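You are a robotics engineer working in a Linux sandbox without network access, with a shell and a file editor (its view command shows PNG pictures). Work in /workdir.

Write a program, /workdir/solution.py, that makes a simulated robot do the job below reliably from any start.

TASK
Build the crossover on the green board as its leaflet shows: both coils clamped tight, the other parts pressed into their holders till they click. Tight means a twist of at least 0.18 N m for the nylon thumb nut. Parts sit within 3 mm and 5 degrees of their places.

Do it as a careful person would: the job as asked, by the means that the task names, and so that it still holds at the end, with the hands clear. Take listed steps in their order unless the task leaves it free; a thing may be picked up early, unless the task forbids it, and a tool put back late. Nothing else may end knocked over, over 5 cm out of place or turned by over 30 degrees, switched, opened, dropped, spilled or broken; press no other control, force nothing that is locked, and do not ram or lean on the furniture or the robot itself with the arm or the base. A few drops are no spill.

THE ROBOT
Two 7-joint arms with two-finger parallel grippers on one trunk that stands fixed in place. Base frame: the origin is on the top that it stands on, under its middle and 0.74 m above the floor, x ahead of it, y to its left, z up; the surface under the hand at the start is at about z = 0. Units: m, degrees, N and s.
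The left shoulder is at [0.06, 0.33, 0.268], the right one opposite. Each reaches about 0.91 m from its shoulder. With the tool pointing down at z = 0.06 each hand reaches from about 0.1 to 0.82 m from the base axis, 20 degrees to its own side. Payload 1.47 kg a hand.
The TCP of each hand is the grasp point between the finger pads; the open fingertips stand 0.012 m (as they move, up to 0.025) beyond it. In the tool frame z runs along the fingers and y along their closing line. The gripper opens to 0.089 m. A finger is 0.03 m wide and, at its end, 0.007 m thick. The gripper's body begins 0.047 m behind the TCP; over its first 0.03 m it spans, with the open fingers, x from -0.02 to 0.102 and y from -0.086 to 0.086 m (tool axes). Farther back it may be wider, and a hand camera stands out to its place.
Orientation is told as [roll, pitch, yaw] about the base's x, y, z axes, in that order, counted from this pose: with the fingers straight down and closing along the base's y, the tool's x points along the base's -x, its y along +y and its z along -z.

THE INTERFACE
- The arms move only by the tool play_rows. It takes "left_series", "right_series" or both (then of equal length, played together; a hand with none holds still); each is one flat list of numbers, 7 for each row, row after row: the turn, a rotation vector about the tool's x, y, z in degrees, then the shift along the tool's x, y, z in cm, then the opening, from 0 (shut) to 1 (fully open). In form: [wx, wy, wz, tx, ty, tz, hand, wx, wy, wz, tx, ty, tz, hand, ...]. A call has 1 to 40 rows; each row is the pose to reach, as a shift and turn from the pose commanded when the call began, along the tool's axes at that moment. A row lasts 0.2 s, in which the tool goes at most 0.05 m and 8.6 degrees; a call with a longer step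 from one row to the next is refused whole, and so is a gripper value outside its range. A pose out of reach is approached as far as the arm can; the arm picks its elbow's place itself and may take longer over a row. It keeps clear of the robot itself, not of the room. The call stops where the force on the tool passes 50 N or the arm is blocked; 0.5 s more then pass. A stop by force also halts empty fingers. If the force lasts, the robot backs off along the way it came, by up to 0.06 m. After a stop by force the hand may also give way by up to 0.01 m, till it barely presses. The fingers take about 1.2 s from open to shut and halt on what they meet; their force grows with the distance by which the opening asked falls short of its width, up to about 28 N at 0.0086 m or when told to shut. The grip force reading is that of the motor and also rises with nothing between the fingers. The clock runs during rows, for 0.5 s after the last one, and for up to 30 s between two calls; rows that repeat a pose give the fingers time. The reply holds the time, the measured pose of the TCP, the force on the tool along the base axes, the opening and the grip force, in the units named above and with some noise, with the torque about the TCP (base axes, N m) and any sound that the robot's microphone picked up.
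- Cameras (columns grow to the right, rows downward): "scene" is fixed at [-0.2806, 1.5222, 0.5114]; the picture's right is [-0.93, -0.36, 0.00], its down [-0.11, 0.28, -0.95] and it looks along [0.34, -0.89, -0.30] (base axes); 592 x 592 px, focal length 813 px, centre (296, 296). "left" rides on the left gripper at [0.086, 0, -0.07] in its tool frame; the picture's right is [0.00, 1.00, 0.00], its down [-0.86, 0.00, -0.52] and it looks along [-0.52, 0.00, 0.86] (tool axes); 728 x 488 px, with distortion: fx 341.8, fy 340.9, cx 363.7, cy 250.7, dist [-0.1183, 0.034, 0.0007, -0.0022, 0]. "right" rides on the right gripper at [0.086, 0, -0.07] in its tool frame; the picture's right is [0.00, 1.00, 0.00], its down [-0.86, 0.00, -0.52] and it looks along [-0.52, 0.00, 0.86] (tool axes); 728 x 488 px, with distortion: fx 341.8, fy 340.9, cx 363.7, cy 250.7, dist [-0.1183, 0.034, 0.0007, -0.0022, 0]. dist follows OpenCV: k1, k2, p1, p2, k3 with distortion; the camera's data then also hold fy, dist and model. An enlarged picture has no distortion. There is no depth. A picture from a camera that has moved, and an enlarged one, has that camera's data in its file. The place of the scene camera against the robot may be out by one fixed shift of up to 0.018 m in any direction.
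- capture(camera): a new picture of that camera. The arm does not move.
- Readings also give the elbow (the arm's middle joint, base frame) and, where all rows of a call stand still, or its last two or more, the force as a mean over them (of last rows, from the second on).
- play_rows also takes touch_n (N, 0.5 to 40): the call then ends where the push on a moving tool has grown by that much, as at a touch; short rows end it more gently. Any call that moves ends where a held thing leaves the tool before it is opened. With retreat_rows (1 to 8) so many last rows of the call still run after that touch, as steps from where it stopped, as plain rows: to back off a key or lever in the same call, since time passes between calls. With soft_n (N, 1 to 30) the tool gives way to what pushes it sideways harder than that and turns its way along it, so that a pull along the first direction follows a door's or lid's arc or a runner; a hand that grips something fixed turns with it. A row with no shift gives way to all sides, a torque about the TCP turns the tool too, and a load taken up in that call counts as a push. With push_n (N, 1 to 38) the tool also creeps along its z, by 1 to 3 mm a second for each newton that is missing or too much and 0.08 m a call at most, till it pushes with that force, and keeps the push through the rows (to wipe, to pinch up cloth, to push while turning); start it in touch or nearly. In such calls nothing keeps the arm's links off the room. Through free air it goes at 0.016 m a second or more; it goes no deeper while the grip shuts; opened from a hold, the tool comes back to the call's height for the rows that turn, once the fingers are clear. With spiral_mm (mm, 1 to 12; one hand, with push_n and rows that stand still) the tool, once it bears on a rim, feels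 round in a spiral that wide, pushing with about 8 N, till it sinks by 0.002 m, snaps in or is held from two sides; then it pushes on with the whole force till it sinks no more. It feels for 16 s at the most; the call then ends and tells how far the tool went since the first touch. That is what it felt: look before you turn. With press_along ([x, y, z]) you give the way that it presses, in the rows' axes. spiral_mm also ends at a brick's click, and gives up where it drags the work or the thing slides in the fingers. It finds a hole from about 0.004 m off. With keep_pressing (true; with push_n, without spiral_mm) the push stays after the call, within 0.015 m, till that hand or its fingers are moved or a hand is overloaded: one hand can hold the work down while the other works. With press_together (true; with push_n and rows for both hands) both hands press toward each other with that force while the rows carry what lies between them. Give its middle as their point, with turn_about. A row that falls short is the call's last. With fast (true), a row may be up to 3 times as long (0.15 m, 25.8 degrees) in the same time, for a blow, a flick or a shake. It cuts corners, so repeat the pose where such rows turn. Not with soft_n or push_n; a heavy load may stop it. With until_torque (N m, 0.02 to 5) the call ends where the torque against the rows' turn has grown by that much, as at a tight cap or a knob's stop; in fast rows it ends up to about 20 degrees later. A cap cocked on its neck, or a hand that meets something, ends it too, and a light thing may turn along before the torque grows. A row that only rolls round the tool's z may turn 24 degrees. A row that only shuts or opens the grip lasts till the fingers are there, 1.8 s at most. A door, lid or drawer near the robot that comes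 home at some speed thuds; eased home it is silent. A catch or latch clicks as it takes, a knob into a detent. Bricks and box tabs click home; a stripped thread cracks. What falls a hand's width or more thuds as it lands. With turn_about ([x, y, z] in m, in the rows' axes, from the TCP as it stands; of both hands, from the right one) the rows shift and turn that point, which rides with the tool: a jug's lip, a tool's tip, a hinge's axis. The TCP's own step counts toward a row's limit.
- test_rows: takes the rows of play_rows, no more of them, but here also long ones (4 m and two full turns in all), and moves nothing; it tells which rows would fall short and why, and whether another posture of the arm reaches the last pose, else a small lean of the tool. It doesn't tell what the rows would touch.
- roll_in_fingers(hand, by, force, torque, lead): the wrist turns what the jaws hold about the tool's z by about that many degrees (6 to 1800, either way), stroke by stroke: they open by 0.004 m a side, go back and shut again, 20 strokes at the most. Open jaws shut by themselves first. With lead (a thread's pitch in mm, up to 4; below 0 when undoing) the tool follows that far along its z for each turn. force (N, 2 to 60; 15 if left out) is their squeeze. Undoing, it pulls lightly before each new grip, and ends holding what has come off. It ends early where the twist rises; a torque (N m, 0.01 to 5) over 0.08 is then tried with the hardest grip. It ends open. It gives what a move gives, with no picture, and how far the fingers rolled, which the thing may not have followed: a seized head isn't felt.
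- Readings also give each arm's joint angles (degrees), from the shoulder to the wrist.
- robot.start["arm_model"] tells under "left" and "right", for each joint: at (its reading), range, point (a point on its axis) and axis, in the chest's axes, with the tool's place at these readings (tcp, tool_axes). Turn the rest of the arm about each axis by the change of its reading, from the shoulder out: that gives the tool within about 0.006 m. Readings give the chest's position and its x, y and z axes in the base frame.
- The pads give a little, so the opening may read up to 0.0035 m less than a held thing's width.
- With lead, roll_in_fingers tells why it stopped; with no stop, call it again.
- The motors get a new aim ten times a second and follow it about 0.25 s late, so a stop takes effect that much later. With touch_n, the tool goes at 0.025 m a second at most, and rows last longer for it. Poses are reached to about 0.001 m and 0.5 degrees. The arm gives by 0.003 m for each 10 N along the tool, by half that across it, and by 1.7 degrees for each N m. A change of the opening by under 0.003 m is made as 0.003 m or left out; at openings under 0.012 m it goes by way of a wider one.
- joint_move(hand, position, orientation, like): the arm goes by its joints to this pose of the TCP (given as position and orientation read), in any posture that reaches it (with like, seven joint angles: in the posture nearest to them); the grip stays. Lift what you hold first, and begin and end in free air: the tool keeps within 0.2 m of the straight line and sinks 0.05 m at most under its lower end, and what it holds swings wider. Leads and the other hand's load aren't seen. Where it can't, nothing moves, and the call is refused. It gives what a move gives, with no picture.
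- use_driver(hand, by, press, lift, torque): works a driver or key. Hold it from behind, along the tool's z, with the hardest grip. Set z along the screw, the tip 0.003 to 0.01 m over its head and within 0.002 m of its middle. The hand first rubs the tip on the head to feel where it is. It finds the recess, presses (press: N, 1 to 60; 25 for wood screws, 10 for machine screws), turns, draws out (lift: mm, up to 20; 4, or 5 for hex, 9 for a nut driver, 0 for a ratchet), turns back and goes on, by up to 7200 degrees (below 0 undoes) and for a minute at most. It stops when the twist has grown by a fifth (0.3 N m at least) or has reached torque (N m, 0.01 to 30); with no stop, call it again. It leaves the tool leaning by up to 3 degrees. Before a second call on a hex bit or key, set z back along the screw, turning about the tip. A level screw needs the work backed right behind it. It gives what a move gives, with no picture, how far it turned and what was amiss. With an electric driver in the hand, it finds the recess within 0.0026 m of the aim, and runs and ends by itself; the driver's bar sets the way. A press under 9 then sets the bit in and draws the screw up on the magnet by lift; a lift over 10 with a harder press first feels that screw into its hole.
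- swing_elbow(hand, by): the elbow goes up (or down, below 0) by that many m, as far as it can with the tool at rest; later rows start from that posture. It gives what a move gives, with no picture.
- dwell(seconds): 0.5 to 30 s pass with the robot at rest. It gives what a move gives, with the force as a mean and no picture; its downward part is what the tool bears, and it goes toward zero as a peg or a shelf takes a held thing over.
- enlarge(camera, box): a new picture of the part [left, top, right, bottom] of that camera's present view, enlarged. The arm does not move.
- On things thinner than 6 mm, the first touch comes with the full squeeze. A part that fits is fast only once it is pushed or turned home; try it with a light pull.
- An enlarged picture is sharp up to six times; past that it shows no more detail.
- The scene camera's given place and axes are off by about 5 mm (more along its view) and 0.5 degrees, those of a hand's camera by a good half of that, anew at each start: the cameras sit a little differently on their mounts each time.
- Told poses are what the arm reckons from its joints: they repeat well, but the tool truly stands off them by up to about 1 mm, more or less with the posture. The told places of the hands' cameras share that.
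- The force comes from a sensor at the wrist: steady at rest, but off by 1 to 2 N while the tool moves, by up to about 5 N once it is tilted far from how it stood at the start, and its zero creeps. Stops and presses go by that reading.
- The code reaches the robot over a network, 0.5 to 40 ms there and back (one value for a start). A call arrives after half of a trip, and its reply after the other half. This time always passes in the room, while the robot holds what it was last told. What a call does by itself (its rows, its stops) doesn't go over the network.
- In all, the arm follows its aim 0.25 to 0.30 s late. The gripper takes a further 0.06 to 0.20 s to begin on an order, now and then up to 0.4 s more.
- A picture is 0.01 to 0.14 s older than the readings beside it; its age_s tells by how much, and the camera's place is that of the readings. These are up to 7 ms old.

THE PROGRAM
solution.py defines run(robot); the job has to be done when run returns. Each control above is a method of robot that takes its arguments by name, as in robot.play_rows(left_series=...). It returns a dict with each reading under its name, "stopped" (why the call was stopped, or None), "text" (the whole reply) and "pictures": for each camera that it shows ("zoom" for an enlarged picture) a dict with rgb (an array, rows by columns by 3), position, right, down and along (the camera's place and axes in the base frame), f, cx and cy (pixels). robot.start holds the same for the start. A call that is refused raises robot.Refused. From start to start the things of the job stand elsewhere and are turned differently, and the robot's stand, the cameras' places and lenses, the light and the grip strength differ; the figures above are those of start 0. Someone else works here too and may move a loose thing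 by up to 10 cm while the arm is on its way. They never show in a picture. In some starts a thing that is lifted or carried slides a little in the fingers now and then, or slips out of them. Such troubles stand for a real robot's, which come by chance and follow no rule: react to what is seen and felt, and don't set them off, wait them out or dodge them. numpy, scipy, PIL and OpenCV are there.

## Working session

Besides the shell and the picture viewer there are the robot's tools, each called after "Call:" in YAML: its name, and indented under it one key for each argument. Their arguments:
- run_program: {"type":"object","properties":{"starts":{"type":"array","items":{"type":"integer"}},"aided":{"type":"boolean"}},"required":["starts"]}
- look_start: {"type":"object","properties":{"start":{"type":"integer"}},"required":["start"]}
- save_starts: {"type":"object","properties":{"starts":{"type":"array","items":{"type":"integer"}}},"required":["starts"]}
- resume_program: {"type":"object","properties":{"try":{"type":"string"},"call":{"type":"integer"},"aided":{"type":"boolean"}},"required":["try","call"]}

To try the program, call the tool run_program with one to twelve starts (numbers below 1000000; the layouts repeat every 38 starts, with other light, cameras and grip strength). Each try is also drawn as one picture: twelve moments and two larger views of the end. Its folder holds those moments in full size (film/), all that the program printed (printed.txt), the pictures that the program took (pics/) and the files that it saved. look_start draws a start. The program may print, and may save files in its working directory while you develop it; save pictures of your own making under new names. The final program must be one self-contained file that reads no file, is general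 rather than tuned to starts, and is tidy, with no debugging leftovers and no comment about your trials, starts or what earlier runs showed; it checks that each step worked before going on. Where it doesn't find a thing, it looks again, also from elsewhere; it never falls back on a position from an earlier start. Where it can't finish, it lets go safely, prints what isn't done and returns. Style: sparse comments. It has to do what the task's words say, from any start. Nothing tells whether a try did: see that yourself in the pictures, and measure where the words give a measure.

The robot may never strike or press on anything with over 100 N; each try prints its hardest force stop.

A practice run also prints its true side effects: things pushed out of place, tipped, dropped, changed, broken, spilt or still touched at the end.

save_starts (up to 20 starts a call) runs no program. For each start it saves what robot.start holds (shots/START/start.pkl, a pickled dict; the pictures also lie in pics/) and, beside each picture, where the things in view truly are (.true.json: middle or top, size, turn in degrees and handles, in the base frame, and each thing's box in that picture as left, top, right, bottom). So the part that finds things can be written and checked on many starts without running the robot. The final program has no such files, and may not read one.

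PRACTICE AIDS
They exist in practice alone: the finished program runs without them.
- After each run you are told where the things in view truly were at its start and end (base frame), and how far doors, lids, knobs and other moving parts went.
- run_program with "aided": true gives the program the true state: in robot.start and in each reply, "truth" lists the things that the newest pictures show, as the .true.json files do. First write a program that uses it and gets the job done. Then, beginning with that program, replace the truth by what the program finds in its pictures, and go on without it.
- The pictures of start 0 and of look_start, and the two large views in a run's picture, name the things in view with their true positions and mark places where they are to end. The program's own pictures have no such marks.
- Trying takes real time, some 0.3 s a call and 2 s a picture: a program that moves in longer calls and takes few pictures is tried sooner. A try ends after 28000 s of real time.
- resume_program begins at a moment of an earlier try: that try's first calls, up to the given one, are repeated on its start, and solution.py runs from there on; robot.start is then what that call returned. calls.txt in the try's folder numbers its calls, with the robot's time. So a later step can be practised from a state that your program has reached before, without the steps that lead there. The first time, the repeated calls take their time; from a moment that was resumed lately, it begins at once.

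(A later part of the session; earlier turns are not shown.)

Call:
run_program:
  starts: [11,28,35,29,30,32,33,34]
  aided: true

```text
start 11: the program ran to its end; ended at 1138 s after 480 calls; force stops 0; side effects: none; picture: runs/029_start11/film.png
truly, at the start (base frame, m): large coil middle [0.11, 0.136, 0.014], turned 64.0 degrees; nylon thumb nut middle [0.343, -0.23, 0.008], turned 14.0 degrees; nylon thumb nut middle [0.355, -0.124, 0.008], turned 87.0 degrees; ceramic resistor middle [0.246, 0.355, 0.007], turned 105.0 degrees; ceramic resistor middle [0.016, -0.25, 0.006], turned -140.0 degrees; terminal plug middle [0.282, -0.387, 0.007], turned 48.0 degrees; terminal plug middle [0.226, 0.237, 0.007], turned 76.0 degrees; film capacitor middle [0.265, 0.143, 0.008], turned -151.0 degrees; round capacitor middle [0.046, -0.131, 0.015], turned -58.0 degrees; round capacitor middle [-0.024, 0.173, 0.011], turned 102.0 degrees; crossover leaflet middle [0.498, -0.064, 0.133], turned -93.0 degrees; felt pad middle [0.365, -0.545, 0.01], turned 90.0 degrees; felt pad middle [0.285, -0.49, 0.01], turned 90.0 degrees; felt pad middle [0.28, -0.585, 0.01], turned 90.0 degrees; window brace middle [0.191, -0.535, 0.047], turned -90.0 degrees; brace rack middle [0.165, -0.535, 0.014], turned -90.0 degrees
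truly, at the end (base frame, m): large coil middle [0.235, 0.0, 0.035], turned 76.0 degrees; small coil middle [0.242, -0.168, 0.031], turned 105.0 degrees; nylon thumb nut middle [0.235, 0.0, 0.057], turned 4.0 degrees; nylon thumb nut middle [0.242, -0.168, 0.049], turned 27.0 degrees; ceramic resistor middle [0.192, -0.088, 0.031], turned 90.0 degrees; ceramic resistor middle [0.148, -0.088, 0.03], turned 90.0 degrees; terminal plug middle [0.136, 0.008, 0.032], turned 90.0 degrees; terminal plug middle [0.144, -0.168, 0.032], turned 90.0 degrees; film capacitor middle [0.174, -0.002, 0.037], turned 90.0 degrees; film capacitor middle [0.188, -0.166, 0.034], turned 90.0 degrees; round capacitor middle [0.246, -0.068, 0.044], turned 50.0 degrees; round capacitor middle [0.246, -0.116, 0.039], turned 8.0 degrees; window brace middle [0.191, -0.535, 0.047], turned -90.0 degrees; window brace middle [0.139, -0.535, 0.047], turned -90.0 degrees; felt pad middle [0.28, -0.585, 0.01], turned 90.0 degrees; felt pad middle [0.285, -0.49, 0.01], turned 90.0 degrees
R2: no clear route for the left arm
R2: no clear route for the left arm

start 28: the program ran to its end; ended at 1022 s after 422 calls; force stops 0; side effects: none; picture: runs/029_start28/film.png
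truly, at the start (base frame, m): large coil middle [0.133, -0.088, 0.014], turned 3.0 degrees; small coil middle [0.353, -0.434, 0.01], turned -137.0 degrees; nylon thumb nut middle [0.452, -0.518, 0.008], turned 133.0 degrees; nylon thumb nut middle [0.243, 0.005, 0.008], turned 111.0 degrees; ceramic resistor middle [0.312, -0.015, 0.007], turned -44.0 degrees; ceramic resistor middle [0.261, -0.426, 0.006], turned 109.0 degrees; terminal plug middle [0.461, -0.34, 0.007], turned -68.0 degrees; terminal plug middle [0.426, 0.097, 0.007], turned 136.0 degrees; film capacitor middle [0.074, -0.49, 0.011], turned 67.0 degrees; film capacitor middle [0.155, 0.065, 0.008], turned -23.0 degrees; round capacitor middle [0.428, -0.256, 0.015], turned 8.0 degrees; round capacitor middle [0.164, -0.369, 0.011], turned -29.0 degrees; window brace middle [0.239, -0.685, 0.047], turned -90.0 degrees; window brace middle [0.291, -0.685, 0.047], turned -90.0 degrees; brace rack middle [0.265, -0.685, 0.014], turned -90.0 degrees; felt pad middle [0.38, -0.735, 0.01], turned 90.0 degrees
truly, at the end (base frame, m): large coil middle [0.335, -0.15, 0.035], turned 0.0 degrees; small coil middle [0.341, -0.318, 0.031], turned -128.0 degrees; nylon thumb nut middle [0.335, -0.15, 0.057], turned 158.0 degrees; nylon thumb nut middle [0.342, -0.318, 0.049], turned 24.0 degrees; ceramic resistor middle [0.292, -0.238, 0.031], turned 90.0 degrees; ceramic resistor middle [0.248, -0.238, 0.03], turned 90.0 degrees; terminal plug middle [0.244, -0.318, 0.032], turned 90.0 degrees; terminal plug middle [0.236, -0.142, 0.032], turned 90.0 degrees; film capacitor middle [0.274, -0.152, 0.037], turned 90.0 degrees; film capacitor middle [0.288, -0.316, 0.034], turned 90.0 degrees; round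 capacitor middle [0.346, -0.218, 0.044], turned -91.0 degrees; round capacitor middle [0.346, -0.266, 0.039], turned -32.0 degrees; window brace middle [0.239, -0.685, 0.047], turned -90.0 degrees; window brace middle [0.291, -0.685, 0.047], turned -90.0 degrees; brace rack middle [0.265, -0.685, 0.014], turned -90.0 degrees; felt pad middle [0.385, -0.64, 0.01], turned 90.0 degrees

start 35: the program ran to its end; ended at 1016 s after 429 calls; force stops 0; side effects: none; picture: runs/029_start35/film.png
truly, at the start (base frame, m): large coil middle [0.291, 0.54, 0.014], turned -113.0 degrees; small coil middle [0.22, -0.071, 0.01], turned 8.0 degrees; nylon thumb nut middle [0.159, 0.03, 0.008], turned 81.0 degrees; nylon thumb nut middle [0.379, 0.627, 0.008], turned 17.0 degrees; ceramic resistor middle [0.12, 0.486, 0.007], turned 148.0 degrees; ceramic resistor middle [0.194, 0.1, 0.006], turned -119.0 degrees; terminal plug middle [0.385, 0.035, 0.007], turned -165.0 degrees; terminal plug middle [0.425, 0.433, 0.007], turned 175.0 degrees; film capacitor middle [0.133, 0.13, 0.011], turned 74.0 degrees; film capacitor middle [0.084, 0.558, 0.008], turned -123.0 degrees; round capacitor middle [0.298, 0.066, 0.015], turned 21.0 degrees; round capacitor middle [0.219, 0.477, 0.011], turned 33.0 degrees; crossover leaflet middle [0.597, 0.266, 0.133], turned -95.0 degrees; crossover board middle [0.3, 0.27, 0.035], turned -90.0 degrees; felt pad middle [0.385, -0.14, 0.01], turned 90.0 degrees; window brace middle [0.291, -0.185, 0.047], turned -90.0 degrees
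truly, at the end (base frame, m): large coil middle [0.335, 0.349, 0.035], turned -169.0 degrees; small coil middle [0.342, 0.181, 0.031], turned 84.0 degrees; nylon thumb nut middle [0.335, 0.35, 0.057], turned -173.0 degrees; nylon thumb nut middle [0.342, 0.182, 0.049], turned -129.0 degrees; ceramic resistor middle [0.292, 0.262, 0.031], turned 90.0 degrees; ceramic resistor middle [0.248, 0.262, 0.03], turned 90.0 degrees; terminal plug middle [0.235, 0.358, 0.032], turned 90.0 degrees; terminal plug middle [0.244, 0.182, 0.032], turned 90.0 degrees; film capacitor middle [0.274, 0.348, 0.037], turned 90.0 degrees; film capacitor middle [0.288, 0.184, 0.034], turned 90.0 degrees; round capacitor middle [0.346, 0.282, 0.044], turned 89.0 degrees; round capacitor middle [0.346, 0.234, 0.039], turned 20.0 degrees; small speaker cabinet middle [0.28, -0.46, 0.05], turned -90.0 degrees; cone driver middle [0.235, -0.695, 0.023], turned 90.0 degrees; brass thumb screw middle [0.398, -0.7, 0.024], turned 90.0 degrees; small baffle middle [0.45, -0.46, 0.028], turned -90.0 degrees
C1: the blue capacitor is the other way round

start 29: the program ran to its end; ended at 1050 s after 431 calls; force stops 0; side effects: none; picture: runs/029_start29/film.png
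truly, at the start (base frame, m): large coil middle [0.147, -0.076, 0.014], turned 94.0 degrees; small coil middle [0.315, -0.22, 0.01], turned 14.0 degrees; nylon thumb nut middle [0.381, -0.191, 0.008], turned 41.0 degrees; nylon thumb nut middle [0.372, 0.187, 0.008], turned 153.0 degrees; ceramic resistor middle [0.173, 0.276, 0.007], turned -28.0 degrees; ceramic resistor middle [0.119, -0.2, 0.006], turned 144.0 degrees; terminal plug middle [0.18, -0.146, 0.007], turned 56.0 degrees; terminal plug middle [0.247, 0.318, 0.007], turned -94.0 degrees; film capacitor middle [0.312, -0.332, 0.011], turned -172.0 degrees; film capacitor middle [0.142, -0.002, 0.008], turned 172.0 degrees; round capacitor middle [0.222, -0.285, 0.015], turned 68.0 degrees; round capacitor middle [0.129, 0.094, 0.011], turned -30.0 degrees; crossover board middle [0.3, -0.03, 0.035], turned -90.0 degrees; crossover leaflet middle [0.623, 0.017, 0.133], turned -91.0 degrees; felt pad middle [0.385, -0.44, 0.01], turned 90.0 degrees; window brace middle [0.291, -0.485, 0.047], turned -90.0 degrees
truly, at the end (base frame, m): large coil middle [0.334, 0.05, 0.035], turned 50.0 degrees; small coil middle [0.342, -0.118, 0.031], turned 37.0 degrees; nylon thumb nut middle [0.342, -0.118, 0.049], turned 44.0 degrees; nylon thumb nut middle [0.335, 0.05, 0.057], turned 162.0 degrees; ceramic resistor middle [0.292, -0.038, 0.031], turned 90.0 degrees; ceramic resistor middle [0.248, -0.038, 0.03], turned 90.0 degrees; terminal plug middle [0.236, 0.058, 0.032], turned 90.0 degrees; terminal plug middle [0.244, -0.118, 0.032], turned 90.0 degrees; film capacitor middle [0.274, 0.048, 0.037], turned 90.0 degrees; film capacitor middle [0.288, -0.116, 0.034], turned 90.0 degrees; round capacitor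 middle [0.346, -0.018, 0.044], turned 30.0 degrees; round capacitor middle [0.346, -0.066, 0.039], turned 9.0 degrees; window brace middle [0.239, -0.485, 0.047], turned -90.0 degrees; window brace middle [0.291, -0.485, 0.047], turned -90.0 degrees; brace rack middle [0.265, -0.485, 0.014], turned -90.0 degrees; felt pad middle [0.38, -0.535, 0.01], turned 90.0 degrees

start 30: the program ran to its end; ended at 1187 s after 539 calls; force stops 0; side effects: none; picture: runs/029_start30/film.png
truly, at the start (base frame, m): large coil middle [0.38, 0.1, 0.014], turned -165.0 degrees; small coil middle [0.329, -0.352, 0.01], turned 145.0 degrees; nylon thumb nut middle [0.237, 0.052, 0.008], turned -71.0 degrees; ceramic resistor middle [0.159, 0.238, 0.007], turned -30.0 degrees; ceramic resistor middle [0.433, -0.529, 0.006], turned 65.0 degrees; terminal plug middle [0.368, -0.253, 0.007], turned -144.0 degrees; terminal plug middle [0.119, 0.076, 0.007], turned -132.0 degrees; film capacitor middle [0.186, -0.362, 0.011], turned -104.0 degrees; film capacitor middle [0.143, -0.011, 0.008], turned -136.0 degrees; round capacitor middle [0.303, -0.436, 0.015], turned -180.0 degrees; round capacitor middle [0.229, -0.014, 0.011], turned 45.0 degrees; crossover leaflet middle [0.534, -0.186, 0.133], turned -82.0 degrees; crossover board middle [0.25, -0.18, 0.035], turned -90.0 degrees; felt pad middle [0.335, -0.59, 0.01], turned 90.0 degrees; felt pad middle [0.415, -0.645, 0.01], turned 90.0 degrees
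truly, at the end (base frame, m): large coil middle [0.285, -0.1, 0.035], turned -145.0 degrees; small coil middle [0.293, -0.268, 0.031], turned 148.0 degrees; nylon thumb nut middle [0.292, -0.268, 0.049], turned 143.0 degrees; nylon thumb nut middle [0.285, -0.1, 0.057], turned -104.0 degrees; ceramic resistor middle [0.242, -0.188, 0.031], turned 90.0 degrees; ceramic resistor middle [0.198, -0.188, 0.03], turned 90.0 degrees; terminal plug middle [0.194, -0.268, 0.032], turned 90.0 degrees; terminal plug middle [0.186, -0.092, 0.032], turned 89.0 degrees; film capacitor middle [0.224, -0.102, 0.037], turned 90.0 degrees; film capacitor middle [0.238, -0.266, 0.034], turned 90.0 degrees; round capacitor middle [0.296, -0.168, 0.044], turned -80.0 degrees; round capacitor middle [0.296, -0.216, 0.039], turned 10.0 degrees; window brace middle [0.241, -0.635, 0.047], turned -90.0 degrees; window brace middle [0.189, -0.635, 0.047], turned -90.0 degrees; brace rack middle [0.215, -0.635, 0.014], turned -90.0 degrees; felt pad middle [0.335, -0.59, 0.01], turned 90.0 degrees
C3: the red capacitor is not where it can be taken
C3: joint_move was refused: it found no way there; nothing moved
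C3: joint_move was refused: it found no way there; nothing moved

start 32: the program ran to its end; ended at 1047 s after 436 calls; force stops 0; side effects: none; picture: runs/029_start32/film.png
truly, at the start (base frame, m): large coil middle [0.33, 0.387, 0.014], turned -83.0 degrees; small coil middle [0.363, -0.328, 0.01], turned -24.0 degrees; nylon thumb nut middle [0.339, -0.193, 0.008], turned 165.0 degrees; nylon thumb nut middle [0.315, 0.152, 0.008], turned 87.0 degrees; ceramic resistor middle [0.09, 0.129, 0.007], turned -36.0 degrees; ceramic resistor middle [0.252, -0.272, 0.006], turned 48.0 degrees; terminal plug middle [0.194, -0.307, 0.007], turned -172.0 degrees; terminal plug middle [0.234, 0.168, 0.007], turned -35.0 degrees; film capacitor middle [0.143, -0.186, 0.011], turned -116.0 degrees; film capacitor middle [0.441, 0.159, 0.008], turned -27.0 degrees; round capacitor middle [0.427, -0.25, 0.015], turned 42.0 degrees; round capacitor middle [0.516, 0.296, 0.011], turned 127.0 degrees; crossover leaflet middle [0.603, -0.031, 0.133], turned -94.0 degrees; crossover board middle [0.3, -0.03, 0.035], turned -90.0 degrees
truly, at the end (base frame, m): large coil middle [0.335, 0.05, 0.035], turned -153.0 degrees; small coil middle [0.342, -0.117, 0.031], turned 31.0 degrees; nylon thumb nut middle [0.342, -0.118, 0.049], turned 146.0 degrees; nylon thumb nut middle [0.335, 0.05, 0.057], turned 57.0 degrees; ceramic resistor middle [0.292, -0.038, 0.031], turned 90.0 degrees; ceramic resistor middle [0.248, -0.038, 0.03], turned 90.0 degrees; terminal plug middle [0.244, -0.118, 0.032], turned 90.0 degrees; terminal plug middle [0.236, 0.058, 0.032], turned 90.0 degrees; film capacitor middle [0.274, 0.048, 0.037], turned 90.0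 degrees; film capacitor middle [0.288, -0.116, 0.034], turned 90.0 degrees; round capacitor middle [0.346, -0.018, 0.044], turned 40.0 degrees; round capacitor middle [0.346, -0.066, 0.039], turned 33.0 degrees; window brace middle [0.239, -0.485, 0.047], turned -90.0 degrees; window brace middle [0.291, -0.485, 0.047], turned -90.0 degrees; brace rack middle [0.265, -0.485, 0.014], turned -90.0 degrees; felt pad middle [0.38, -0.535, 0.01], turned 90.0 degrees
OUT: joint_move was refused: it found no way there; nothing moved
OUT: joint_move was refused: it found no way there; nothing moved
C3: the red capacitor slipped out of the right hand

start 33: the program ran to its end; ended at 968 s after 394 calls; force stops 0; side effects: none; picture: runs/029_start33/film.png
truly, at the start (base frame, m): large coil middle [0.433, -0.022, 0.014], turned 12.0 degrees; small coil middle [0.173, -0.236, 0.01], turned 55.0 degrees; nylon thumb nut middle [0.231, -0.308, 0.008], turned 15.0 degrees; nylon thumb nut middle [0.21, 0.306, 0.008], turned -23.0 degrees; ceramic resistor middle [0.312, 0.183, 0.007], turned 136.0 degrees; ceramic resistor middle [0.345, -0.279, 0.006], turned -97.0 degrees; terminal plug middle [0.16, -0.023, 0.007], turned 154.0 degrees; terminal plug middle [0.175, 0.121, 0.007], turned 92.0 degrees; film capacitor middle [0.436, -0.238, 0.011], turned -52.0 degrees; film capacitor middle [0.458, -0.152, 0.008], turned 128.0 degrees; round capacitor middle [0.22, -0.385, 0.015], turned -82.0 degrees; round capacitor middle [0.42, 0.152, 0.011], turned 44.0 degrees; crossover leaflet middle [0.601, -0.042, 0.133], turned -93.0 degrees; crossover board middle [0.3, -0.08, 0.035], turned -90.0 degrees; felt pad middle [0.385, -0.49, 0.01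], turned 90.0 degrees; window brace middle [0.291, -0.535, 0.047], turned -90.0 degrees
truly, at the end (base frame, m): large coil middle [0.335, 0.0, 0.035], turned 26.0 degrees; small coil middle [0.342, -0.167, 0.031], turned 145.0 degrees; nylon thumb nut middle [0.342, -0.167, 0.049], turned -104.0 degrees; nylon thumb nut middle [0.335, 0.001, 0.057], turned -68.0 degrees; ceramic resistor middle [0.292, -0.087, 0.031], turned 91.0 degrees; ceramic resistor middle [0.248, -0.087, 0.03], turned 90.0 degrees; terminal plug middle [0.244, -0.167, 0.032], turned 90.0 degrees; terminal plug middle [0.235, 0.009, 0.032], turned 90.0 degrees; film capacitor middle [0.274, -0.001, 0.037], turned 90.0 degrees; film capacitor middle [0.288, -0.165, 0.034], turned 90.0 degrees; round capacitor middle [0.346, -0.067, 0.044], turned -89.0 degrees; round capacitor middle [0.346, -0.115, 0.039], turned -20.0 degrees; window brace middle [0.239, -0.535, 0.047], turned -90.0 degrees; window brace middle [0.291, -0.535, 0.047], turned -90.0 degrees; brace rack middle [0.265, -0.535, 0.014], turned -90.0 degrees; felt pad middle [0.38, -0.585, 0.01], turned 90.0 degrees

start 34: the program ran to its end; ended at 1034 s after 436 calls; force stops 0; side effects: none; picture: runs/029_start34/film.png
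truly, at the start (base frame, m): large coil middle [0.255, 0.317, 0.014], turned -119.0 degrees; small coil middle [0.342, -0.38, 0.01], turned 134.0 degrees; nylon thumb nut middle [0.257, -0.385, 0.008], turned 0.0 degrees; nylon thumb nut middle [0.149, 0.158, 0.008], turned 104.0 degrees; ceramic resistor middle [0.442, 0.023, 0.007], turned -44.0 degrees; ceramic resistor middle [0.198, -0.334, 0.006], turned -76.0 degrees; terminal plug middle [0.451, -0.177, 0.007], turned -104.0 degrees; terminal plug middle [0.347, 0.132, 0.007], turned 0.0 degrees; film capacitor middle [0.135, 0.0, 0.008], turned 112.0 degrees; round capacitor middle [0.158, -0.065, 0.015], turned -167.0 degrees; round capacitor middle [0.415, 0.309, 0.011], turned 26.0 degrees; crossover board middle [0.3, -0.08, 0.035], turned -90.0 degrees; crossover leaflet middle [0.602, -0.118, 0.133], turned -93.0 degrees
truly, at the end (base frame, m): large coil middle [0.334, 0.001, 0.035], turned 163.0 degrees; small coil middle [0.342, -0.167, 0.031], turned 144.0 degrees; nylon thumb nut middle [0.335, 0.0, 0.057], turned -47.0 degrees; nylon thumb nut middle [0.342, -0.168, 0.049], turned 40.0 degrees; ceramic resistor middle [0.292, -0.088, 0.031], turned 90.0 degrees; ceramic resistor middle [0.248, -0.088, 0.03], turned 90.0 degrees; terminal plug middle [0.244, -0.168, 0.032], turned 90.0 degrees; terminal plug middle [0.236, 0.008, 0.032], turned 90.0 degrees; film capacitor middle [0.274, -0.002, 0.037], turned 90.0 degrees; film capacitor middle [0.288, -0.166, 0.034], turned 90.0 degrees; round capacitor middle [0.345, -0.068, 0.044], turned -40.0 degrees; round capacitor middle [0.346, -0.116, 0.039], turned 20.0 degrees; window brace middle [0.239, -0.535, 0.047], turned -90.0 degrees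; window brace middle [0.291, -0.535, 0.047], turned -90.0 degrees; brace rack middle [0.265, -0.535, 0.014], turned -90.0 degrees; felt pad middle [0.38, -0.585, 0.01], turned 90.0 degrees
C3: joint_move was refused: it found no way there; nothing moved
```

```bash
cd /workdir && ls && ls runs | tail -20 && grep -c KEYS runs/029_*/log.txt; grep -h KEYS runs/029_*/log.txt | head -5; wc -l src/*.py
```

```text
build.py
dev
last.sh
lg.sh
mk.py
mont.py
pics
probe.sh
runs
shots
solution.py
src
start0
tab.py
tab2.py
vd.py
view
vl.py
xb.sh
026_start22
026_start23
026_start24
026_start25
026_start26
027_start11
027_start24
027_start28
027_start31
027_start35
027_start9
028_start11
029_start11
029_start28
029_start29
029_start30
029_start32
029_start33
029_start34
029_start35
runs/029_start11/log.txt:0
runs/029_start28/log.txt:0
runs/029_start29/log.txt:0
runs/029_start30/log.txt:0
runs/029_start32/log.txt:0
runs/029_start33/log.txt:0
runs/029_start34/log.txt:0
runs/029_start35/log.txt:0
  177 src/a_head.py
  141 src/b_arm.py
  542 src/c_vision.py
  244 src/d_motion.py
  259 src/e_plan.py
  182 src/f_watch.py
  212 src/g_build.py
 1757 total
```

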